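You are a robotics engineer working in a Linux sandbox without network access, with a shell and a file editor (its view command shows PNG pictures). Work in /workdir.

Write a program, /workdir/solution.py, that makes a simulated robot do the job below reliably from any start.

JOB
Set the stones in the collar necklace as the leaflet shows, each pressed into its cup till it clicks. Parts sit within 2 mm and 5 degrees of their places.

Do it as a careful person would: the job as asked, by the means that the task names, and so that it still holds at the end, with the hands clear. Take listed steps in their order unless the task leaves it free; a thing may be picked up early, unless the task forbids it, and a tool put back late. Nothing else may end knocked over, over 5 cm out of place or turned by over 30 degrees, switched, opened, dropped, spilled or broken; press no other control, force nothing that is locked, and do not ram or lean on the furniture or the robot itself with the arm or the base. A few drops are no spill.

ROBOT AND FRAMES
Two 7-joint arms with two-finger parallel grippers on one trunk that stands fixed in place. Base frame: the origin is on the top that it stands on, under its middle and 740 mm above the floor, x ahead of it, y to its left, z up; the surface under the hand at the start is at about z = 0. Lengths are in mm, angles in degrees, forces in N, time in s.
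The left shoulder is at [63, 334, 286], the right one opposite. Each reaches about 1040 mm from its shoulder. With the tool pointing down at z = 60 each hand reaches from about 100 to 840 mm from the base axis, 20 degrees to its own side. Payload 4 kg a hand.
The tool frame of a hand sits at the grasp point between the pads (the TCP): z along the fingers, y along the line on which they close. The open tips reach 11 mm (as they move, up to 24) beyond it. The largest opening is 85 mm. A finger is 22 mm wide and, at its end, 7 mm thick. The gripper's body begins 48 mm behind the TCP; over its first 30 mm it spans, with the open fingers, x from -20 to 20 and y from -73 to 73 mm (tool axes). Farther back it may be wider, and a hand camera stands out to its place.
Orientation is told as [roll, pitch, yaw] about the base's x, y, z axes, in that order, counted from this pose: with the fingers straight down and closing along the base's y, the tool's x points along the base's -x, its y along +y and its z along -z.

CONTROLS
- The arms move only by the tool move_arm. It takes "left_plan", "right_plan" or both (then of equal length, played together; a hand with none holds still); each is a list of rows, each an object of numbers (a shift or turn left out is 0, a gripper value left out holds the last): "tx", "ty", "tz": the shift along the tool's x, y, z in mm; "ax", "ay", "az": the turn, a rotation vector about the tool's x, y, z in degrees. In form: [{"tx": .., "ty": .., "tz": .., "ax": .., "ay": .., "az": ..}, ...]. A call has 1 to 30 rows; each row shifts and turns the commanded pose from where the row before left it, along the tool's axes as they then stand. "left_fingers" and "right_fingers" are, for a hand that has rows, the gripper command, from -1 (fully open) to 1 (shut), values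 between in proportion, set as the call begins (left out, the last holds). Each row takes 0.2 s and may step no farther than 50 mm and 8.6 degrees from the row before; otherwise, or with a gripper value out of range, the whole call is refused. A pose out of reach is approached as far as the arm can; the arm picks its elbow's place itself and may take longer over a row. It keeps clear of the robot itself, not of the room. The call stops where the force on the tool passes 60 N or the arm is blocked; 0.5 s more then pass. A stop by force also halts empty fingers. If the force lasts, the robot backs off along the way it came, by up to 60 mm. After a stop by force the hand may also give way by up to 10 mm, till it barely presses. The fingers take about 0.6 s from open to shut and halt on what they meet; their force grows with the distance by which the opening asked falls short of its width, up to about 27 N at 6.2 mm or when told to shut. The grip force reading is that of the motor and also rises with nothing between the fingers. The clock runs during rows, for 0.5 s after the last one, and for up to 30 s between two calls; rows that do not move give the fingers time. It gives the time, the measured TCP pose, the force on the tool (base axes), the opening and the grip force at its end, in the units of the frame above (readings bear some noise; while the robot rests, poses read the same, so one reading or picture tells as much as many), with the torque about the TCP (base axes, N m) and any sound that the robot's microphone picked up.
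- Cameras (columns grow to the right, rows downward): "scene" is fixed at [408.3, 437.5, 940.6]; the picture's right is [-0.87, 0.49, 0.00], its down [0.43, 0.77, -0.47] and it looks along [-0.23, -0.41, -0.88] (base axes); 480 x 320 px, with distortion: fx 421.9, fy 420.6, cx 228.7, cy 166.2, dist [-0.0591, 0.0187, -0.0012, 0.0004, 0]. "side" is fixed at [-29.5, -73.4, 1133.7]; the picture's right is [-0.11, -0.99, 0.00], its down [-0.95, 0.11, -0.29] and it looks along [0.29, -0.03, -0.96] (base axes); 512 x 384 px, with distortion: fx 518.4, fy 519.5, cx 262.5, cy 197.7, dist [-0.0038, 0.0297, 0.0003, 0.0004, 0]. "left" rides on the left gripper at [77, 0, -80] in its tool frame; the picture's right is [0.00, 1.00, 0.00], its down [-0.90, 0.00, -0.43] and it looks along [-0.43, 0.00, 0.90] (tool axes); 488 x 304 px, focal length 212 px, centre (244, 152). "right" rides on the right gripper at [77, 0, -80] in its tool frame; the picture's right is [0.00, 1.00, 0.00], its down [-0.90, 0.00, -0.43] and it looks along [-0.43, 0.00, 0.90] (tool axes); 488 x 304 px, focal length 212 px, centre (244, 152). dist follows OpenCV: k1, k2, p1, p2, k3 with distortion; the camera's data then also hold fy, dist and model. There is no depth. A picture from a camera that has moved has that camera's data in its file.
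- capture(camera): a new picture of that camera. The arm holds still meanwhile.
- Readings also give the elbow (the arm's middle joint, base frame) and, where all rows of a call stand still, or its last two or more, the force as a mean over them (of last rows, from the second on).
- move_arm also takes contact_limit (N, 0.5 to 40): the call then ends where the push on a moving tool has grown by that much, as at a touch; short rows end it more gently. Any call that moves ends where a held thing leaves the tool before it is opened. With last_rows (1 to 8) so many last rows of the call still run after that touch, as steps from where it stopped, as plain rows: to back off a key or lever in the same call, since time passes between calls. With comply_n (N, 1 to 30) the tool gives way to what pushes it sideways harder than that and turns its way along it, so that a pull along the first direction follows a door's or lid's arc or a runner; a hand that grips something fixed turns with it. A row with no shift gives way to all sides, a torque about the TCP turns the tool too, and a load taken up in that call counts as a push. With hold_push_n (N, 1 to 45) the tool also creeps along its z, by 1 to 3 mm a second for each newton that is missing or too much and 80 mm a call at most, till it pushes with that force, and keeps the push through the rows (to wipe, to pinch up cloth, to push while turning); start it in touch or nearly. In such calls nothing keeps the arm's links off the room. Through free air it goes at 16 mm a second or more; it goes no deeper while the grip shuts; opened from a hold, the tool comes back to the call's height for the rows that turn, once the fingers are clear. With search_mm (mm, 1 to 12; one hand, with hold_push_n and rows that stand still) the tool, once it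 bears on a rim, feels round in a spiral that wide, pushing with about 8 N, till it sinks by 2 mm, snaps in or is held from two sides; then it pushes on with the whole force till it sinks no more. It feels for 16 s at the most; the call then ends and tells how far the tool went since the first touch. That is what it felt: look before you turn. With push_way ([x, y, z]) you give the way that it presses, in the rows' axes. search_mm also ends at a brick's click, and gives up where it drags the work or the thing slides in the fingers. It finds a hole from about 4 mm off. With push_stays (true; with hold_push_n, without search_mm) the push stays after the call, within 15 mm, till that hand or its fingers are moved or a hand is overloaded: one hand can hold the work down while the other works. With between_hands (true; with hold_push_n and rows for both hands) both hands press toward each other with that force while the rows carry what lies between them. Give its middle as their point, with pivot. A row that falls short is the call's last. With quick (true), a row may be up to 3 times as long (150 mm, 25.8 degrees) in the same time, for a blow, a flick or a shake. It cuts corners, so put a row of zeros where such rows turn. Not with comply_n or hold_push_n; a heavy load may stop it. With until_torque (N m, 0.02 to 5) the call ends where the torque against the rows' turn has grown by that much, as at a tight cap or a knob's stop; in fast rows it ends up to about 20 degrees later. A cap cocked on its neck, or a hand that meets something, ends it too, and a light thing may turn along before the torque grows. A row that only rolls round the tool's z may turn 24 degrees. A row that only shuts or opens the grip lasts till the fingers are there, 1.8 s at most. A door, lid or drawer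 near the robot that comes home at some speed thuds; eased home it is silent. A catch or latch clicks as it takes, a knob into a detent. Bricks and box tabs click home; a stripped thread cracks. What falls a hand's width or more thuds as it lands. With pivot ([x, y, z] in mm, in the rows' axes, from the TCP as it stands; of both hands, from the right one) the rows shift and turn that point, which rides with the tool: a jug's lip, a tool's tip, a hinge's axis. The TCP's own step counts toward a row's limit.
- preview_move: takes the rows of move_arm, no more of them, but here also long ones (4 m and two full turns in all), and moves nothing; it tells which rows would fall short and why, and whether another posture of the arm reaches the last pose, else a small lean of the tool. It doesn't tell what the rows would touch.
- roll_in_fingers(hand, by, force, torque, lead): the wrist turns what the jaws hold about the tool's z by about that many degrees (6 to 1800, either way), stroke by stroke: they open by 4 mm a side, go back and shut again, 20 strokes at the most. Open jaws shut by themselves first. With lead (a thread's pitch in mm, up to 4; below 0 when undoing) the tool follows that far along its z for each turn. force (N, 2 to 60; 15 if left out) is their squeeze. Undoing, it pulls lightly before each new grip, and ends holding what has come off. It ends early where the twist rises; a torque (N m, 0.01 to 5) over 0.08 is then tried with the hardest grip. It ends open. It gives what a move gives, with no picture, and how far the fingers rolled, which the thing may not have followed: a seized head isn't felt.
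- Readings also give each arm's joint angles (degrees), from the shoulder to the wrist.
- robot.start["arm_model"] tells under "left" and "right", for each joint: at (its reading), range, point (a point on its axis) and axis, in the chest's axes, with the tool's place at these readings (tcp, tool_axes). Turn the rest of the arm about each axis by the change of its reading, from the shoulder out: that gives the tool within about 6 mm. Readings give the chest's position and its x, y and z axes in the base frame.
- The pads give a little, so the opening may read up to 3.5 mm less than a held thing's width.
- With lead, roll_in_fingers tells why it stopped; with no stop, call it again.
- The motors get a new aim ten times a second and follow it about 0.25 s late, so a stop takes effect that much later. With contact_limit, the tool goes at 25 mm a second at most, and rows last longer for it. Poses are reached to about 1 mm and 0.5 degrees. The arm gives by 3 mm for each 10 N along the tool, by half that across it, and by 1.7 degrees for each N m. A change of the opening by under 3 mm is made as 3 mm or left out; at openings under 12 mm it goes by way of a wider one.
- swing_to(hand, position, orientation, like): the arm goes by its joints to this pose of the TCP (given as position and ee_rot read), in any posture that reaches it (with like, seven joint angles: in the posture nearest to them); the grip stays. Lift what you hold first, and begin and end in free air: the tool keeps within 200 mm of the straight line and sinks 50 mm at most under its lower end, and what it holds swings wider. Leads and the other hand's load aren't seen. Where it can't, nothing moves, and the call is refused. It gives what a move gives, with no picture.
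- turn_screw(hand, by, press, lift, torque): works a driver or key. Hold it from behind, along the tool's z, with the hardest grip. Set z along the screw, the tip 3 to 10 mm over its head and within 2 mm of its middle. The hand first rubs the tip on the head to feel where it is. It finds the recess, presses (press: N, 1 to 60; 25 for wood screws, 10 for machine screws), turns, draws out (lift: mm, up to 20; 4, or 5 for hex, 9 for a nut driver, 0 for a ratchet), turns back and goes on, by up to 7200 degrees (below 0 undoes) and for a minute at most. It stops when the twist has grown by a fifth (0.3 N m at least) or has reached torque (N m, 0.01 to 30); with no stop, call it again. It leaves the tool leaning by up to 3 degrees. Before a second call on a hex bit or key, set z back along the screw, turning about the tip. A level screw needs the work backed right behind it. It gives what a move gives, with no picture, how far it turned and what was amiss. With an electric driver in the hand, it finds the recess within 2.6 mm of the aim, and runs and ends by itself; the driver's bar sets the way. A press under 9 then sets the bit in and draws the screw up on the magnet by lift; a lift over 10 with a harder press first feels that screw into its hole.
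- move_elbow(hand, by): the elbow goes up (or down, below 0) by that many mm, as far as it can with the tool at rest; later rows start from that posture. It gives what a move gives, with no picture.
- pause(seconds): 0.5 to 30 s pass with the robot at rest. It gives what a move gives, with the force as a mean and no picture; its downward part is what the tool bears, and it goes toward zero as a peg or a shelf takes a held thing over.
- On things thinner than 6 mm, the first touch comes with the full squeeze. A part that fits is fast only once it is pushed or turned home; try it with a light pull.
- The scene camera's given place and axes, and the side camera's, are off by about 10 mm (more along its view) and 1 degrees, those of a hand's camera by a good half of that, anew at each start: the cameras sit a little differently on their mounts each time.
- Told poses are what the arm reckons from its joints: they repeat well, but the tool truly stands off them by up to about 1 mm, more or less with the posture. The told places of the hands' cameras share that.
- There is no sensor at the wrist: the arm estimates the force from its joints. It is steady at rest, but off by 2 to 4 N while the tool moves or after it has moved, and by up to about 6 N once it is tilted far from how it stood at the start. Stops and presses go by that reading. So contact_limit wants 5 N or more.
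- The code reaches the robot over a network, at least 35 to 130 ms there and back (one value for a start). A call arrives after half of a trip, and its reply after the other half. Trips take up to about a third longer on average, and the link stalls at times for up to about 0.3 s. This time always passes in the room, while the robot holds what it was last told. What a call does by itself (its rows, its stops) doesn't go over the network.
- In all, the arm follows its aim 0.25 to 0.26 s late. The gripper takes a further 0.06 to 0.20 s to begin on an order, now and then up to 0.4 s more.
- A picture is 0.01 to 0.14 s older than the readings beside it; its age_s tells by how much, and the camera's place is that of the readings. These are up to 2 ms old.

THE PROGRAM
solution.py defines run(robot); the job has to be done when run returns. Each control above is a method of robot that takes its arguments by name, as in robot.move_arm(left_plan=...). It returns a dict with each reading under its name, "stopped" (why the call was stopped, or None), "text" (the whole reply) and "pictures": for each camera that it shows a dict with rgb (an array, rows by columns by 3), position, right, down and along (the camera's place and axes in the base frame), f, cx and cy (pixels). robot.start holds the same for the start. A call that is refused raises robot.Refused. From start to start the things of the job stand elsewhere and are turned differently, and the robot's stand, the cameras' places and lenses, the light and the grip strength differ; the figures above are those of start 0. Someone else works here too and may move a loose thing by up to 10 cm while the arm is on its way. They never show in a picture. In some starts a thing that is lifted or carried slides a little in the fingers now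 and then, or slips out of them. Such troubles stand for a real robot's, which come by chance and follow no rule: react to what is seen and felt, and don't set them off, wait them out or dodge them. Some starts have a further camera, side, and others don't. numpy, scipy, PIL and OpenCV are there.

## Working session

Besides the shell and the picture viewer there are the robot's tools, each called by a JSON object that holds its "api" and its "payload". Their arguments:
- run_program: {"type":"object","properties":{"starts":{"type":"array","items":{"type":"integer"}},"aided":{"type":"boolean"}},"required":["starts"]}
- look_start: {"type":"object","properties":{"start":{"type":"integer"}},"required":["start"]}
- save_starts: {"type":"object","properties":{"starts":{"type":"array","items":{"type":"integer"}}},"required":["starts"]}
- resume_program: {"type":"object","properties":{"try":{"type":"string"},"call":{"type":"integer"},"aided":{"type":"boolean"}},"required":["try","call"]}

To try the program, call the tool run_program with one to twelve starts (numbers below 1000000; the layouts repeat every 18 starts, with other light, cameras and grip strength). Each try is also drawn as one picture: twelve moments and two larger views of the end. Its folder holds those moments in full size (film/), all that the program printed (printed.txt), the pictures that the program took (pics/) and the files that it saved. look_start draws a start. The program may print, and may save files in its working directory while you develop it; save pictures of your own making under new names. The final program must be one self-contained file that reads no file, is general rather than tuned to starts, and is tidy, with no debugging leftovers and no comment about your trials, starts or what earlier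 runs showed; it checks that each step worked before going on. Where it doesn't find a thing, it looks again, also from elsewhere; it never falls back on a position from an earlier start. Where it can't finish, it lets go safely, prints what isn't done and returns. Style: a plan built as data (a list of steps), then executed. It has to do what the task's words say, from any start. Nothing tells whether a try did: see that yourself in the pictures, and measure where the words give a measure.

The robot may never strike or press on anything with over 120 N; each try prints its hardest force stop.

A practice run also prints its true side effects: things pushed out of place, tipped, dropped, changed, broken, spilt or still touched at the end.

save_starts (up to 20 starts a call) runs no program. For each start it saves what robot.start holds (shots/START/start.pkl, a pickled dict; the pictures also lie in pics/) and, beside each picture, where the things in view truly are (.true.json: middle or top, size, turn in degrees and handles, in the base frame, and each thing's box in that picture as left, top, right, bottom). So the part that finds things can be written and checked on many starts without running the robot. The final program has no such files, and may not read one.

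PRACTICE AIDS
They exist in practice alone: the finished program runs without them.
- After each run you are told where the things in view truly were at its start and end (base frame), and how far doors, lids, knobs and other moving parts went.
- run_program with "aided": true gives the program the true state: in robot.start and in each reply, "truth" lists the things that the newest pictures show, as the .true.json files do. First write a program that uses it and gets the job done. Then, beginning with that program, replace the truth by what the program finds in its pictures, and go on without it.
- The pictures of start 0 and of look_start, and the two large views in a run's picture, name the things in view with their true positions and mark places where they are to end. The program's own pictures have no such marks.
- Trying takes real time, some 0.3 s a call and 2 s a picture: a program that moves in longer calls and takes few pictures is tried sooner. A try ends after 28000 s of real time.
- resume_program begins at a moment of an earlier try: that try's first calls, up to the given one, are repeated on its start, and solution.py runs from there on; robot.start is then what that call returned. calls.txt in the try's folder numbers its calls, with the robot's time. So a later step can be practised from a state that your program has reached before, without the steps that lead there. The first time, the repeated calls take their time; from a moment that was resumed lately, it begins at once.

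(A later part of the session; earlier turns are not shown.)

{"api": "run_program", "payload": {"starts": [90,91,92,93,94,95,96,97,98,99,100,101]}}

```text
start 90: the program ran to its end; ended at 591 s after 461 calls; force stops 0; side effects: none; picture: runs/026_start90/film.png
truly, at the start (base frame, mm): pearl stone middle [94.0, 49.0, 6.0], turned -49.0 degrees; round stone middle [107.0, -223.0, 6.0], turned 11.0 degrees; pearl stone middle [262.0, 86.0, 16.0], turned 54.0 degrees; round stone middle [218.0, -336.0, 16.0], turned 81.0 degrees; pearl stone middle [259.0, 272.0, 6.0], turned 171.0 degrees; round stone middle [183.0, -429.0, 16.0], turned -31.0 degrees; pearl stone middle [114.0, 2.0, 6.0], turned 76.0 degrees; oval stone middle [199.0, 210.0, 16.0], turned 41.0 degrees; square stone middle [244.0, 162.0, 16.0], turned -60.0 degrees; oval stone middle [237.0, -377.0, 16.0], turned -124.0 degrees; oval stone middle [237.0, -429.0, 16.0], turned -131.0 degrees; square stone middle [255.0, 34.0, 16.0], turned -123.0 degrees; oval stone middle [183.0, -377.0, 16.0], turned -145.0 degrees; hexagon stone middle [284.0, 145.0, 16.0], turned -83.0 degrees; teardrop stone middle [238.0, -273.0, 16.0], turned -88.0 degrees; necklace leaflet middle [575.0, -53.0, 133.0], turned -93.0 degrees
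truly, at the end (base frame, mm): pearl stone middle [323.0, -188.0, 30.0], turned -93.0 degrees; round stone middle [277.0, -117.0, 30.0], turned -88.0 degrees; pearl stone middle [283.0, -88.0, 30.0], turned 39.0 degrees; round stone middle [299.0, -171.0, 30.0], turned 119.0 degrees; pearl stone middle [323.0, -45.0, 30.0], turned 141.0 degrees; round stone middle [299.0, -63.0, 30.0], turned -59.0 degrees; pearl stone middle [283.0, -146.0, 30.0], turned 46.0 degrees; oval stone middle [294.0, -204.0, 30.0], turned 93.0 degrees; square stone middle [265.0, -59.0, 30.0], turned -90.0 degrees; oval stone middle [250.0, -137.0, 30.0], turned 90.0 degrees; oval stone middle [293.0, -29.0, 30.0], turned 91.0 degrees; square stone middle [265.0, -175.0, 30.0], turned -179.0 degrees; oval stone middle [250.0, -96.0, 30.0], turned -90.0 degrees; hexagon stone middle [221.0, -117.0, 30.0], turned -89.0 degrees; teardrop stone middle [185.0, -117.0, 30.0], turned -90.0 degrees; collar necklace middle [294.0, -117.0, 25.0], turned -90.0 degrees
All stones are set.

start 91: the program ran to its end; ended at 731 s after 571 calls; force stops 0; side effects: none; picture: runs/026_start91/film.png
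truly, at the start (base frame, mm): pearl stone middle [142.0, 237.0, 6.0], turned 88.0 degrees; round stone middle [135.0, -259.0, 6.0], turned -120.0 degrees; pearl stone middle [238.0, 157.0, 16.0], turned 21.0 degrees; round stone middle [211.0, -272.0, 16.0], turned -52.0 degrees; pearl stone middle [214.0, 112.0, 16.0], turned -90.0 degrees; round stone middle [233.0, -429.0, 16.0], turned -31.0 degrees; pearl stone middle [207.0, 49.0, 16.0], turned -22.0 degrees; oval stone middle [226.0, 254.0, 6.0], turned 57.0 degrees; square stone middle [283.0, 273.0, 6.0], turned 130.0 degrees; oval stone middle [287.0, -377.0, 16.0], turned -124.0 degrees; oval stone middle [287.0, -429.0, 16.0], turned -131.0 degrees; square stone middle [168.0, 46.0, 6.0], turned 107.0 degrees; oval stone middle [233.0, -377.0, 16.0], turned -145.0 degrees; hexagon stone middle [133.0, 127.0, 6.0], turned 62.0 degrees; teardrop stone middle [288.0, -273.0, 16.0], turned -88.0 degrees; necklace leaflet middle [601.0, -122.0, 133.0], turned -89.0 degrees
truly, at the end (base frame, mm): pearl stone middle [374.0, -47.0, 30.0], turned 45.0 degrees; round stone middle [350.0, -172.0, 30.0], turned -180.0 degrees; pearl stone middle [375.0, -189.0, 30.0], turned -36.0 degrees; round stone middle [328.0, -118.0, 30.0], turned -30.0 degrees; pearl stone middle [334.0, -89.0, 30.0], turned -121.0 degrees; round stone middle [350.0, -64.0, 30.0], turned -91.0 degrees; pearl stone middle [334.0, -147.0, 30.0], turned -52.0 degrees; oval stone middle [345.0, -30.0, 30.0], turned -90.0 degrees; square stone middle [316.0, -60.0, 30.0], turned -179.0 degrees; oval stone middle [301.0, -139.0, 30.0], turned -89.0 degrees; oval stone middle [345.0, -206.0, 30.0], turned -90.0 degrees; square stone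 middle [317.0, -176.0, 30.0], turned 90.0 degrees; oval stone middle [301.0, -98.0, 30.0], turned 91.0 degrees; hexagon stone middle [272.0, -118.0, 30.0], turned 30.0 degrees; teardrop stone middle [236.0, -118.0, 30.0], turned -90.0 degrees; collar necklace middle [345.0, -118.0, 25.0], turned -90.0 degrees
Trouble at "step 2, set pearl": stopped in row 13 (right hand): the held thing left the tool; the commanded pose is now the measured one.
Trouble at "step 3, set round": the stone doesn't sink into its cup.
All stones are set.

start 92: the program ran to its end; ended at 722 s after 515 calls; force stops 0; side effects: none; picture: runs/026_start92/film.png
truly, at the start (base frame, mm): pearl stone middle [225.0, 227.0, 16.0], turned 72.0 degrees; round stone middle [218.0, -300.0, 16.0], turned 168.0 degrees; pearl stone middle [178.0, 277.0, 6.0], turned 28.0 degrees; round stone middle [106.0, -249.0, 6.0], turned 176.0 degrees; pearl stone middle [180.0, 244.0, 6.0], turned -81.0 degrees; round stone middle [233.0, -429.0, 16.0], turned -31.0 degrees; pearl stone middle [136.0, 35.0, 6.0], turned 51.0 degrees; oval stone middle [306.0, 275.0, 6.0], turned 143.0 degrees; square stone middle [179.0, 122.0, 6.0], turned 42.0 degrees; oval stone middle [287.0, -377.0, 16.0], turned -124.0 degrees; oval stone middle [287.0, -429.0, 16.0], turned -131.0 degrees; square stone middle [156.0, 106.0, 6.0], turned 81.0 degrees; oval stone middle [233.0, -377.0, 16.0], turned -145.0 degrees; hexagon stone middle [274.0, 210.0, 16.0], turned -117.0 degrees; teardrop stone middle [288.0, -273.0, 16.0], turned -88.0 degrees; necklace leaflet middle [619.0, -113.0, 133.0], turned -92.0 degrees
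truly, at the end (base frame, mm): pearl stone middle [334.0, -87.0, 30.0], turned 29.0 degrees; round stone middle [329.0, -116.0, 30.0], turned 180.0 degrees; pearl stone middle [375.0, -45.0, 30.0], turned -19.0 degrees; round stone middle [351.0, -171.0, 30.0], turned -151.0 degrees; pearl stone middle [375.0, -188.0, 30.0], turned -140.0 degrees; round stone middle [351.0, -62.0, 30.0], turned -90.0 degrees; pearl stone middle [334.0, -146.0, 30.0], turned 3.0 degrees; oval stone middle [345.0, -29.0, 30.0], turned 89.0 degrees; square stone middle [317.0, -58.0, 30.0], turned 90.0 degrees; oval stone middle [302.0, -137.0, 30.0], turned -90.0 degrees; oval stone middle [346.0, -204.0, 30.0], turned -90.0 degrees; square stone middle [317.0, -175.0, 30.0], turned 90.0 degrees; oval stone middle [302.0, -96.0, 30.0], turned 88.0 degrees; hexagon stone middle [273.0, -117.0, 30.0], turned -150.0 degrees; teardrop stone middle [237.0, -117.0, 30.0], turned -91.0 degrees; collar necklace middle [345.0, -116.0, 25.0], turned -90.0 degrees
All stones are set.

start 93: the program ran to its end; ended at 699 s after 527 calls; force stops 0; side effects: none; picture: runs/026_start93/film.png
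truly, at the start (base frame, mm): pearl stone middle [234.0, 262.0, 6.0], turned 155.0 degrees; round stone middle [246.0, -301.0, 16.0], turned 7.0 degrees; pearl stone middle [171.0, 210.0, 6.0], turned 91.0 degrees; round stone middle [168.0, -256.0, 6.0], turned 117.0 degrees; pearl stone middle [175.0, -5.0, 6.0], turned -173.0 degrees; round stone middle [233.0, -429.0, 16.0], turned -31.0 degrees; pearl stone middle [259.0, 219.0, 16.0], turned 171.0 degrees; oval stone middle [244.0, 146.0, 16.0], turned -107.0 degrees; square stone middle [136.0, 75.0, 6.0], turned -105.0 degrees; oval stone middle [287.0, -377.0, 16.0], turned -124.0 degrees; oval stone middle [287.0, -429.0, 16.0], turned -131.0 degrees; square stone middle [162.0, 147.0, 6.0], turned 137.0 degrees; oval stone middle [233.0, -377.0, 16.0], turned -145.0 degrees; hexagon stone middle [250.0, 73.0, 16.0], turned -60.0 degrees; teardrop stone middle [288.0, -273.0, 16.0], turned -88.0 degrees; polishing cloth middle [368.0, -625.0, 18.0], its own corners [[276.0, -570.0, 11.0], [274.0, -638.0, 8.0], [445.0, -659.0, 1.0], [460.0, -559.0, 2.0]], 27% lying open
truly, at the end (base frame, mm): pearl stone middle [334.0, -90.0, 30.0], turned 112.0 degrees; round stone middle [329.0, -119.0, 30.0], turned 30.0 degrees; pearl stone middle [375.0, -48.0, 30.0], turned 44.0 degrees; round stone middle [350.0, -173.0, 30.0], turned 149.0 degrees; pearl stone middle [334.0, -148.0, 30.0], turned 154.0 degrees; round stone middle [350.0, -65.0, 30.0], turned -90.0 degrees; pearl stone middle [375.0, -190.0, 30.0], turned 122.0 degrees; oval stone middle [301.0, -139.0, 30.0], turned -90.0 degrees; square stone middle [317.0, -177.0, 30.0], turned -180.0 degrees; oval stone middle [301.0, -98.0, 30.0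], turned -90.0 degrees; oval stone middle [345.0, -207.0, 30.0], turned -89.0 degrees; square stone middle [317.0, -61.0, 30.0], turned 180.0 degrees; oval stone middle [345.0, -31.0, 30.0], turned -91.0 degrees; hexagon stone middle [273.0, -119.0, 30.0], turned -90.0 degrees; teardrop stone middle [236.0, -119.0, 30.0], turned -90.0 degrees; collar necklace middle [345.0, -119.0, 25.0], turned -90.0 degrees
Trouble at "step 2, set pearl": the stone doesn't lie as it did.
Trouble at "step 4, set oval": stopped in row 7 (left hand): the held thing left the tool; the commanded pose is now the measured one.
Trouble at "step 4, set oval": stopped in row 16 (left hand): the held thing left the tool; the commanded pose is now the measured one.
All stones are set.

start 94: the program ran to its end; ended at 644 s after 509 calls; force stops 0; side effects: none; picture: runs/026_start94/film.png
truly, at the start (base frame, mm): pearl stone middle [226.0, 17.0, 16.0], turned -129.0 degrees; round stone middle [94.0, -232.0, 6.0], turned 128.0 degrees; pearl stone middle [190.0, 89.0, 7.0], turned 95.0 degrees; round stone middle [136.0, -268.0, 6.0], turned -137.0 degrees; pearl stone middle [144.0, 31.0, 6.0], turned 85.0 degrees; round stone middle [233.0, -429.0, 16.0], turned -31.0 degrees; pearl stone middle [248.0, 274.0, 6.0], turned 81.0 degrees; oval stone middle [158.0, -7.0, 6.0], turned 8.0 degrees; square stone middle [337.0, 231.0, 16.0], turned 139.0 degrees; oval stone middle [287.0, -377.0, 16.0], turned -124.0 degrees; oval stone middle [287.0, -429.0, 16.0], turned -131.0 degrees; square stone middle [228.0, 203.0, 16.0], turned 106.0 degrees; oval stone middle [233.0, -377.0, 16.0], turned -145.0 degrees; hexagon stone middle [337.0, 144.0, 16.0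], turned 23.0 degrees; teardrop stone middle [288.0, -273.0, 16.0], turned -88.0 degrees; necklace leaflet middle [616.0, -119.0, 133.0], turned -86.0 degrees
truly, at the end (base frame, mm): pearl stone middle [333.0, -90.0, 30.0], turned -146.0 degrees; round stone middle [350.0, -173.0, 30.0], turned 60.0 degrees; pearl stone middle [374.0, -48.0, 30.0], turned -57.0 degrees; round stone middle [328.0, -119.0, 30.0], turned -60.0 degrees; pearl stone middle [374.0, -190.0, 30.0], turned 35.0 degrees; round stone middle [349.0, -65.0, 30.0], turned -89.0 degrees; pearl stone middle [333.0, -149.0, 30.0], turned 38.0 degrees; oval stone middle [301.0, -140.0, 30.0], turned 90.0 degrees; square stone middle [316.0, -61.0, 30.0], turned -179.0 degrees; oval stone middle [301.0, -99.0, 30.0], turned -90.0 degrees; oval stone middle [344.0, -32.0, 30.0], turned -89.0 degrees; square stone middle [316.0, -178.0, 30.0], turned 90.0 degrees; oval stone middle [345.0, -207.0, 30.0], turned 91.0 degrees; hexagon stone middle [272.0, -120.0, 30.0], turned -30.0 degrees; teardrop stone middle [236.0, -120.0, 30.0], turned -90.0 degrees; collar necklace middle [344.0, -119.0, 25.0], turned -90.0 degrees
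Trouble at "step 2, set pearl": there is no way to take the pearl stone.
Trouble at "step 4, set oval": the stone doesn't lie as it did.
Trouble at "step 5, set square": stopped in row 10 (right hand): the held thing left the tool; the commanded pose is now the measured one.
All stones are set.

start 95: the program ran to its end; ended at 671 s after 505 calls; force stops 0; side effects: none; picture: runs/026_start95/film.png
truly, at the start (base frame, mm): pearl stone middle [179.0, 272.0, 6.0], turned 133.0 degrees; round stone middle [47.0, -245.0, 6.0], turned 92.0 degrees; pearl stone middle [217.0, 204.0, 16.0], turned -177.0 degrees; round stone middle [88.0, -232.0, 6.0], turned 140.0 degrees; pearl stone middle [139.0, 40.0, 6.0], turned 167.0 degrees; round stone middle [183.0, -429.0, 16.0], turned -31.0 degrees; pearl stone middle [252.0, 240.0, 6.0], turned -141.0 degrees; oval stone middle [89.0, 52.0, 6.0], turned 3.0 degrees; square stone middle [87.0, 123.0, 6.0], turned 118.0 degrees; oval stone middle [237.0, -377.0, 16.0], turned -124.0 degrees; oval stone middle [237.0, -429.0, 16.0], turned -131.0 degrees; square stone middle [144.0, 223.0, 6.0], turned 15.0 degrees; oval stone middle [183.0, -377.0, 16.0], turned -145.0 degrees; hexagon stone middle [200.0, 19.0, 16.0], turned -144.0 degrees; teardrop stone middle [238.0, -273.0, 16.0], turned -88.0 degrees; necklace leaflet middle [570.0, -7.0, 133.0], turned -87.0 degrees
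truly, at the end (base frame, mm): pearl stone middle [324.0, -46.0, 30.0], turned 104.0 degrees; round stone middle [299.0, -172.0, 30.0], turned 90.0 degrees; pearl stone middle [323.0, -189.0, 30.0], turned 140.0 degrees; round stone middle [277.0, -118.0, 30.0], turned 180.0 degrees; pearl stone middle [283.0, -88.0, 30.0], turned 138.0 degrees; round stone middle [299.0, -63.0, 30.0], turned -61.0 degrees; pearl stone middle [283.0, -147.0, 30.0], turned 178.0 degrees; oval stone middle [250.0, -138.0, 30.0], turned -90.0 degrees; square stone middle [265.0, -176.0, 30.0], turned 89.0 degrees; oval stone middle [250.0, -97.0, 30.0], turned -90.0 degrees; oval stone middle [294.0, -30.0, 30.0], turned 89.0 degrees; square stone middle [266.0, -59.0, 30.0], turned 0.0 degrees; oval stone middle [294.0, -205.0, 30.0], turned -91.0 degrees; hexagon stone middle [221.0, -117.0, 30.0], turned -90.0 degrees; teardrop stone middle [185.0, -117.0, 30.0], turned -91.0 degrees; collar necklace middle [294.0, -118.0, 25.0], turned -90.0 degrees
Trouble at "step 4, set oval": the stone didn't snap in and was taken out.
All stones are set.

start 96: the program ran to its end; ended at 660 s after 531 calls; force stops 0; side effects: none; picture: runs/026_start96/film.png
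truly, at the start (base frame, mm): pearl stone middle [221.0, 181.0, 16.0], turned -176.0 degrees; round stone middle [153.0, -303.0, 6.0], turned -63.0 degrees; pearl stone middle [139.0, 107.0, 6.0], turned 87.0 degrees; round stone middle [127.0, -255.0, 6.0], turned -45.0 degrees; pearl stone middle [298.0, 258.0, 6.0], turned -146.0 degrees; round stone middle [233.0, -429.0, 16.0], turned -31.0 degrees; pearl stone middle [170.0, 156.0, 6.0], turned -35.0 degrees; oval stone middle [157.0, 21.0, 6.0], turned 165.0 degrees; square stone middle [136.0, 258.0, 6.0], turned -152.0 degrees; oval stone middle [287.0, -377.0, 16.0], turned -124.0 degrees; oval stone middle [287.0, -429.0, 16.0], turned -131.0 degrees; square stone middle [149.0, 70.0, 6.0], turned -50.0 degrees; oval stone middle [233.0, -377.0, 16.0], turned -145.0 degrees; hexagon stone middle [196.0, 226.0, 11.0], turned 86.0 degrees; teardrop stone middle [288.0, -273.0, 16.0], turned -88.0 degrees; polishing cloth middle [368.0, -625.0, 18.0], its own corners [[276.0, -570.0, 11.0], [274.0, -638.0, 8.0], [445.0, -659.0, 1.0], [460.0, -559.0, 2.0]], 27% lying open
truly, at the end (base frame, mm): pearl stone middle [334.0, -90.0, 30.0], turned 140.0 degrees; round stone middle [350.0, -173.0, 30.0], turned -90.0 degrees; pearl stone middle [334.0, -148.0, 30.0], turned 27.0 degrees; round stone middle [328.0, -119.0, 30.0], turned 180.0 degrees; pearl stone middle [374.0, -190.0, 30.0], turned 154.0 degrees; round stone middle [350.0, -65.0, 30.0], turned -90.0 degrees; pearl stone middle [375.0, -48.0, 30.0], turned -60.0 degrees; oval stone middle [301.0, -139.0, 30.0], turned 91.0 degrees; square stone middle [317.0, -61.0, 30.0], turned -179.0 degrees; oval stone middle [301.0, -99.0, 30.0],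 turned -89.0 degrees; oval stone middle [345.0, -32.0, 30.0], turned -90.0 degrees; square stone middle [316.0, -177.0, 30.0], turned -91.0 degrees; oval stone middle [345.0, -207.0, 30.0], turned 90.0 degrees; hexagon stone middle [272.0, -119.0, 30.0], turned 90.0 degrees; teardrop stone middle [236.0, -119.0, 30.0], turned -90.0 degrees; collar necklace middle [345.0, -119.0, 25.0], turned -90.0 degrees
Trouble at "step 2, set pearl": stopped in row 6 (right hand): the held thing left the tool; the commanded pose is now the measured one.
Trouble at "step 2, set pearl": the stone doesn't lie as it did.
All stones are set.

start 97: the program ran to its end; ended at 630 s after 508 calls; force stops 0; side effects: none; picture: runs/026_start97/film.png
truly, at the start (base frame, mm): pearl stone middle [169.0, 83.0, 6.0], turned -156.0 degrees; round stone middle [166.0, -264.0, 6.0], turned -128.0 degrees; pearl stone middle [137.0, 119.0, 6.0], turned 14.0 degrees; round stone middle [258.0, -317.0, 16.0], turned 90.0 degrees; pearl stone middle [186.0, 164.0, 6.0], turned 173.0 degrees; round stone middle [233.0, -429.0, 16.0], turned -31.0 degrees; pearl stone middle [192.0, 298.0, 6.0], turned -114.0 degrees; oval stone middle [271.0, 228.0, 16.0], turned 34.0 degrees; square stone middle [324.0, 142.0, 16.0], turned 42.0 degrees; oval stone middle [287.0, -377.0, 16.0], turned -124.0 degrees; oval stone middle [287.0, -429.0, 16.0], turned -131.0 degrees; square stone middle [248.0, 181.0, 16.0], turned -7.0 degrees; oval stone middle [233.0, -377.0, 16.0], turned -145.0 degrees; hexagon stone middle [325.0, 216.0, 16.0], turned 94.0 degrees; teardrop stone middle [288.0, -273.0, 16.0], turned -88.0 degrees; necklace leaflet middle [615.0, -96.0, 133.0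], turned -90.0 degrees
truly, at the end (base frame, mm): pearl stone middle [335.0, -145.0, 30.0], turned 162.0 degrees; round stone middle [351.0, -170.0, 30.0], turned -90.0 degrees; pearl stone middle [335.0, -87.0, 30.0], turned -15.0 degrees; round stone middle [329.0, -116.0, 30.0], turned 89.0 degrees; pearl stone middle [375.0, -187.0, 30.0], turned 125.0 degrees; round stone middle [351.0, -62.0, 30.0], turned -91.0 degrees; pearl stone middle [376.0, -45.0, 30.0], turned -162.0 degrees; oval stone middle [345.0, -203.0, 30.0], turned 91.0 degrees; square stone middle [317.0, -174.0, 30.0], turned 0.0 degrees; oval stone middle [302.0, -136.0, 30.0], turned -90.0 degrees; oval stone middle [346.0, -28.0, 30.0], turned -91.0 degrees; square stone middle [318.0, -57.0, 30.0], turned 0.0 degrees; oval stone middle [302.0, -95.0, 30.0], turned 92.0 degrees; hexagon stone middle [273.0, -115.0, 30.0], turned 30.0 degrees; teardrop stone middle [237.0, -115.0, 30.0], turned -91.0 degrees; collar necklace middle [346.0, -116.0, 25.0], turned -90.0 degrees
Trouble at "step 4, set oval": the stone didn't snap in and was taken out.
All stones are set.

start 98: the program ran to its end; ended at 720 s after 519 calls; force stops 0; side effects: none; picture: runs/026_start98/film.png
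truly, at the start (base frame, mm): pearl stone middle [196.0, 271.0, 7.0], turned -9.0 degrees; round stone middle [169.0, -321.0, 6.0], turned -174.0 degrees; pearl stone middle [334.0, 129.0, 16.0], turned 168.0 degrees; round stone middle [88.0, -247.0, 6.0], turned 78.0 degrees; pearl stone middle [258.0, 273.0, 6.0], turned 33.0 degrees; round stone middle [233.0, -429.0, 16.0], turned -31.0 degrees; pearl stone middle [151.0, 238.0, 6.0], turned 11.0 degrees; oval stone middle [278.0, 229.0, 16.0], turned 35.0 degrees; square stone middle [277.0, 21.0, 16.0], turned -130.0 degrees; oval stone middle [287.0, -377.0, 16.0], turned -124.0 degrees; oval stone middle [287.0, -429.0, 16.0], turned -131.0 degrees; square stone middle [159.0, 96.0, 6.0], turned 167.0 degrees; oval stone middle [233.0, -377.0, 16.0], turned -145.0 degrees; hexagon stone middle [222.0, 283.0, 6.0], turned 9.0 degrees; teardrop stone middle [288.0, -273.0, 16.0], turned -88.0 degrees; necklace leaflet middle [614.0, -90.0, 133.0], turned -85.0 degrees
truly, at the end (base frame, mm): pearl stone middle [375.0, -48.0, 30.0], turned -29.0 degrees; round stone middle [329.0, -119.0, 30.0], turned 120.0 degrees; pearl stone middle [334.0, -148.0, 30.0], turned 154.0 degrees; round stone middle [351.0, -173.0, 30.0], turned 120.0 degrees; pearl stone middle [375.0, -190.0, 30.0], turned -28.0 degrees; round stone middle [351.0, -65.0, 30.0], turned -89.0 degrees; pearl stone middle [334.0, -90.0, 30.0], turned -19.0 degrees; oval stone middle [346.0, -207.0, 30.0], turned 91.0 degrees; square stone middle [317.0, -177.0, 30.0], turned 180.0 degrees; oval stone middle [302.0, -139.0, 30.0], turned -89.0 degrees; oval stone middle [345.0, -31.0, 30.0], turned -90.0 degrees; square stone middle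 [317.0, -61.0, 30.0], turned 179.0 degrees; oval stone middle [302.0, -99.0, 30.0], turned 90.0 degrees; hexagon stone middle [273.0, -119.0, 30.0], turned 30.0 degrees; teardrop stone middle [237.0, -119.0, 30.0], turned -90.0 degrees; collar necklace middle [345.0, -119.0, 25.0], turned -90.0 degrees
All stones are set.

start 99: the program ran to its end; ended at 653 s after 487 calls; force stops 0; side effects: none; picture: runs/026_start99/film.png
truly, at the start (base frame, mm): pearl stone middle [236.0, 25.0, 16.0], turned -166.0 degrees; round stone middle [126.0, -289.0, 6.0], turned -53.0 degrees; pearl stone middle [268.0, 53.0, 16.0], turned -176.0 degrees; round stone middle [261.0, -336.0, 16.0], turned -154.0 degrees; pearl stone middle [141.0, 251.0, 6.0], turned 53.0 degrees; round stone middle [233.0, -429.0, 16.0], turned -31.0 degrees; pearl stone middle [303.0, 198.0, 16.0], turned -83.0 degrees; oval stone middle [160.0, 124.0, 6.0], turned -101.0 degrees; square stone middle [234.0, 202.0, 16.0], turned -106.0 degrees; oval stone middle [287.0, -377.0, 16.0], turned -124.0 degrees; oval stone middle [287.0, -429.0, 16.0], turned -131.0 degrees; square stone middle [279.0, 297.0, 6.0], turned 131.0 degrees; oval stone middle [233.0, -377.0, 16.0], turned -145.0 degrees; hexagon stone middle [216.0, 103.0, 16.0], turned 101.0 degrees; teardrop stone middle [288.0, -273.0, 16.0], turned -88.0 degrees; necklace leaflet middle [610.0, -208.0, 133.0], turned -87.0 degrees
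truly, at the end (base frame, mm): pearl stone middle [333.0, -148.0, 30.0], turned -166.0 degrees; round stone middle [350.0, -173.0, 30.0], turned -61.0 degrees; pearl stone middle [333.0, -90.0, 30.0], turned 166.0 degrees; round stone middle [328.0, -119.0, 30.0], turned -150.0 degrees; pearl stone middle [374.0, -48.0, 30.0], turned 20.0 degrees; round stone middle [349.0, -65.0, 30.0], turned -90.0 degrees; pearl stone middle [374.0, -190.0, 30.0], turned -114.0 degrees; oval stone middle [301.0, -140.0, 30.0], turned -90.0 degrees; square stone middle [316.0, -178.0, 30.0], turned -89.0 degrees; oval stone middle [300.0, -99.0, 30.0], turned -90.0 degrees; oval stone middle [344.0, -32.0, 30.0], turned -89.0 degrees; square stone middle [316.0, -61.0, 30.0], turned -179.0 degrees; oval stone middle [344.0, -207.0, 30.0], turned 91.0 degrees; hexagon stone middle [272.0, -119.0, 30.0], turned 91.0 degrees; teardrop stone middle [235.0, -119.0, 30.0], turned -90.0 degrees; collar necklace middle [344.0, -119.0, 25.0], turned -90.0 degrees
All stones are set.

start 100: the program ran to its end; ended at 644 s after 492 calls; force stops 0; side effects: none; picture: runs/026_start100/film.png
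truly, at the start (base frame, mm): pearl stone middle [293.0, 268.0, 6.0], turned 139.0 degrees; round stone middle [81.0, -256.0, 6.0], turned -146.0 degrees; pearl stone middle [151.0, 242.0, 6.0], turned 8.0 degrees; round stone middle [157.0, -333.0, 6.0], turned -114.0 degrees; pearl stone middle [269.0, 229.0, 16.0], turned 35.0 degrees; round stone middle [233.0, -429.0, 16.0], turned -31.0 degrees; pearl stone middle [169.0, 72.0, 7.0], turned -85.0 degrees; oval stone middle [135.0, 63.0, 6.0], turned 19.0 degrees; square stone middle [193.0, 272.0, 6.0], turned -4.0 degrees; oval stone middle [287.0, -377.0, 16.0], turned -124.0 degrees; oval stone middle [287.0, -429.0, 16.0], turned -131.0 degrees; square stone middle [324.0, 186.0, 16.0], turned -86.0 degrees; oval stone middle [233.0, -377.0, 16.0], turned -145.0 degrees; hexagon stone middle [160.0, 149.0, 6.0], turned 30.0 degrees; teardrop stone middle [288.0, -273.0, 16.0], turned -88.0 degrees; polishing cloth middle [368.0, -625.0, 18.0], its own corners [[276.0, -570.0, 11.0], [274.0, -638.0, 8.0], [445.0, -659.0, 1.0], [460.0, -559.0, 2.0]], 27% lying open
truly, at the end (base frame, mm): pearl stone middle [333.0, -145.0, 30.0], turned 115.0 degrees; round stone middle [349.0, -170.0, 30.0], turned -150.0 degrees; pearl stone middle [374.0, -45.0, 30.0], turned -23.0 degrees; round stone middle [327.0, -116.0, 30.0], turned 120.0 degrees; pearl stone middle [373.0, -188.0, 30.0], turned -26.0 degrees; round stone middle [349.0, -62.0, 30.0], turned -90.0 degrees; pearl stone middle [333.0, -87.0, 30.0], turned -49.0 degrees; oval stone middle [300.0, -136.0, 30.0], turned -91.0 degrees; square stone middle [316.0, -58.0, 30.0], turned -90.0 degrees; oval stone middle [300.0, -95.0, 30.0], turned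 -91.0 degrees; oval stone middle [344.0, -28.0, 30.0], turned -90.0 degrees; square stone middle [315.0, -174.0, 30.0], turned -91.0 degrees; oval stone middle [343.0, -204.0, 30.0], turned 91.0 degrees; hexagon stone middle [271.0, -116.0, 30.0], turned -31.0 degrees; teardrop stone middle [235.0, -116.0, 30.0], turned -90.0 degrees; collar necklace middle [344.0, -116.0, 25.0], turned -90.0 degrees
All stones are set.

start 101: the program ran to its end; ended at 605 s after 465 calls; force stops 0; side effects: none; picture: runs/026_start101/film.png
truly, at the start (base frame, mm): pearl stone middle [133.0, 149.0, 6.0], turned 89.0 degrees; round stone middle [278.0, -324.0, 16.0], turned 67.0 degrees; pearl stone middle [152.0, -10.0, 6.0], turned 154.0 degrees; round stone middle [150.0, -281.0, 6.0], turned -49.0 degrees; pearl stone middle [246.0, 56.0, 16.0], turned 25.0 degrees; round stone middle [233.0, -429.0, 16.0], turned -31.0 degrees; pearl stone middle [156.0, 33.0, 6.0], turned 129.0 degrees; oval stone middle [171.0, 164.0, 6.0], turned 31.0 degrees; square stone middle [163.0, 273.0, 6.0], turned -61.0 degrees; oval stone middle [287.0, -377.0, 16.0], turned -124.0 degrees; oval stone middle [287.0, -429.0, 16.0], turned -131.0 degrees; square stone middle [167.0, 84.0, 6.0], turned -53.0 degrees; oval stone middle [233.0, -377.0, 16.0], turned -145.0 degrees; hexagon stone middle [266.0, 256.0, 6.0], turned -13.0 degrees; teardrop stone middle [288.0, -273.0, 16.0], turned -88.0 degrees; collar necklace middle [344.0, -118.0, 25.0], turned -90.0 degrees
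truly, at the end (base frame, mm): pearl stone middle [374.0, -48.0, 30.0], turned 57.0 degrees; round stone middle [328.0, -119.0, 30.0], turned 90.0 degrees; pearl stone middle [334.0, -148.0, 30.0], turned 111.0 degrees; round stone middle [350.0, -173.0, 30.0], turned -120.0 degrees; pearl stone middle [334.0, -90.0, 30.0], turned 10.0 degrees; round stone middle [350.0, -65.0, 30.0], turned -90.0 degrees; pearl stone middle [375.0, -190.0, 30.0], turned 72.0 degrees; oval stone middle [345.0, -207.0, 30.0], turned -90.0 degrees; square stone middle [316.0, -61.0, 30.0], turned -90.0 degrees; oval stone middle [301.0, -140.0, 30.0], turned -88.0 degrees; oval stone middle [344.0, -31.0, 30.0], turned -90.0 degrees; square stone middle [317.0, -178.0, 30.0], turned -90.0 degrees; oval stone middle [301.0, -99.0, 30.0], turned 91.0 degrees; hexagon stone middle [272.0, -119.0, 30.0], turned -90.0 degrees; teardrop stone middle [236.0, -120.0, 30.0], turned -90.0 degrees; collar necklace middle [345.0, -119.0, 25.0], turned -90.0 degrees
All stones are set.
```

View /workdir/runs/026_start93/film.png

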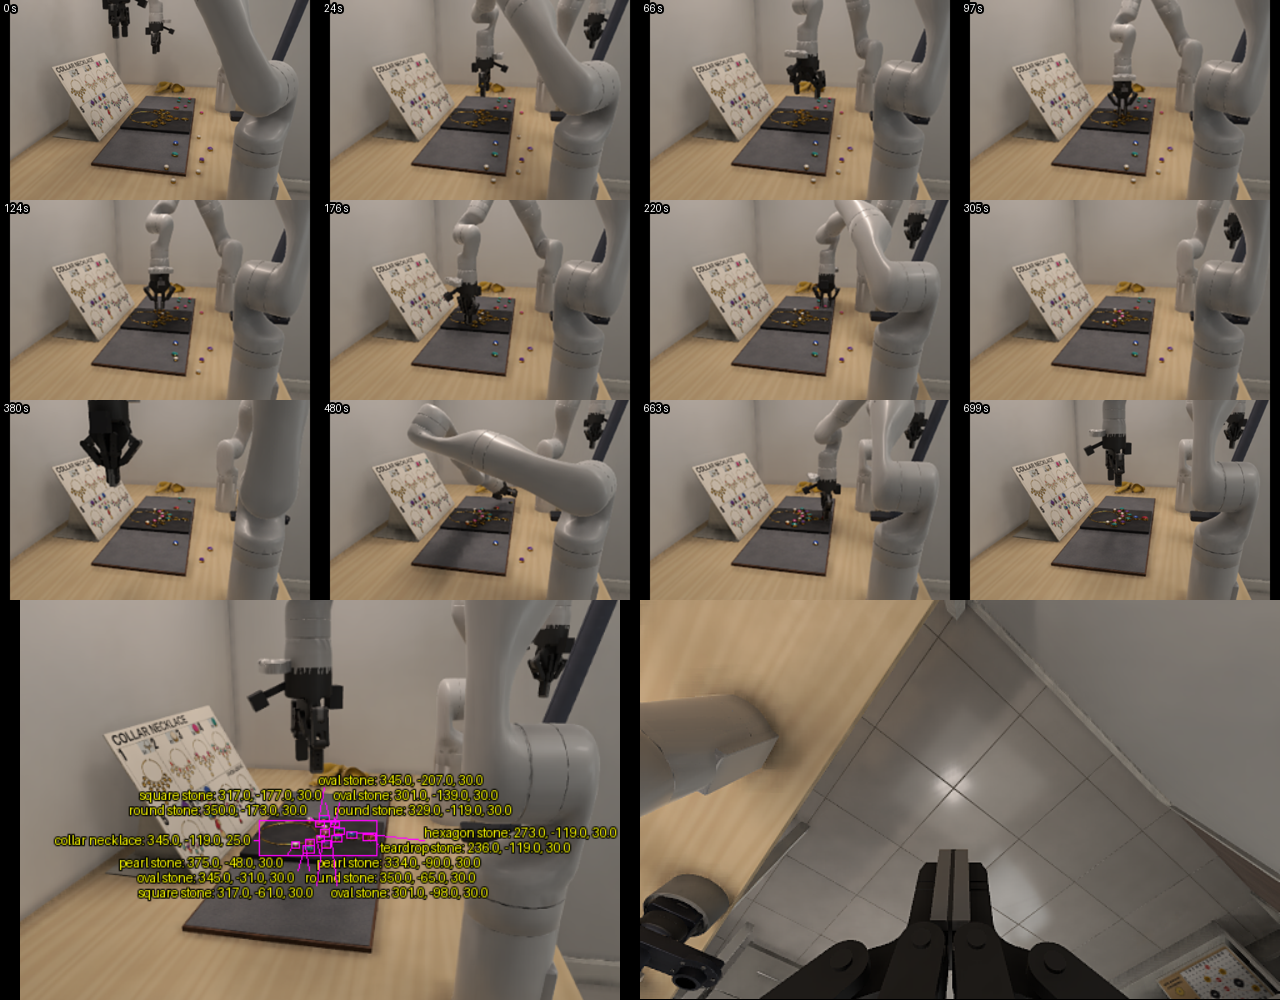

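```bash
cd /workdir; cp solution.py dev/solution_026.py; md5sum solution.py; ls runs/026_start93 runs/026_start93/film; grep -i -c thud runs/026_*/calls.txt
```

```text
83f7d18b60c4361f09342e3482e5f1d4  solution.py
runs/026_start93:
calls.txt
film
film.png
pics
printed.txt
solution.py

runs/026_start93/film:
00_0s.png
01_24s.png
02_66s.png
03_97s.png
04_124s.png
05_176s.png
06_220s.png
07_305s.png
08_380s.png
09_480s.png
10_663s.png
11_699s.png
runs/026_start100/calls.txt:0
runs/026_start101/calls.txt:0
runs/026_start90/calls.txt:0
runs/026_start91/calls.txt:0
runs/026_start92/calls.txt:0
runs/026_start93/calls.txt:0
runs/026_start94/calls.txt:0
runs/026_start95/calls.txt:0
runs/026_start96/calls.txt:0
runs/026_start97/calls.txt:0
runs/026_start98/calls.txt:0
runs/026_start99/calls.txt:0
```

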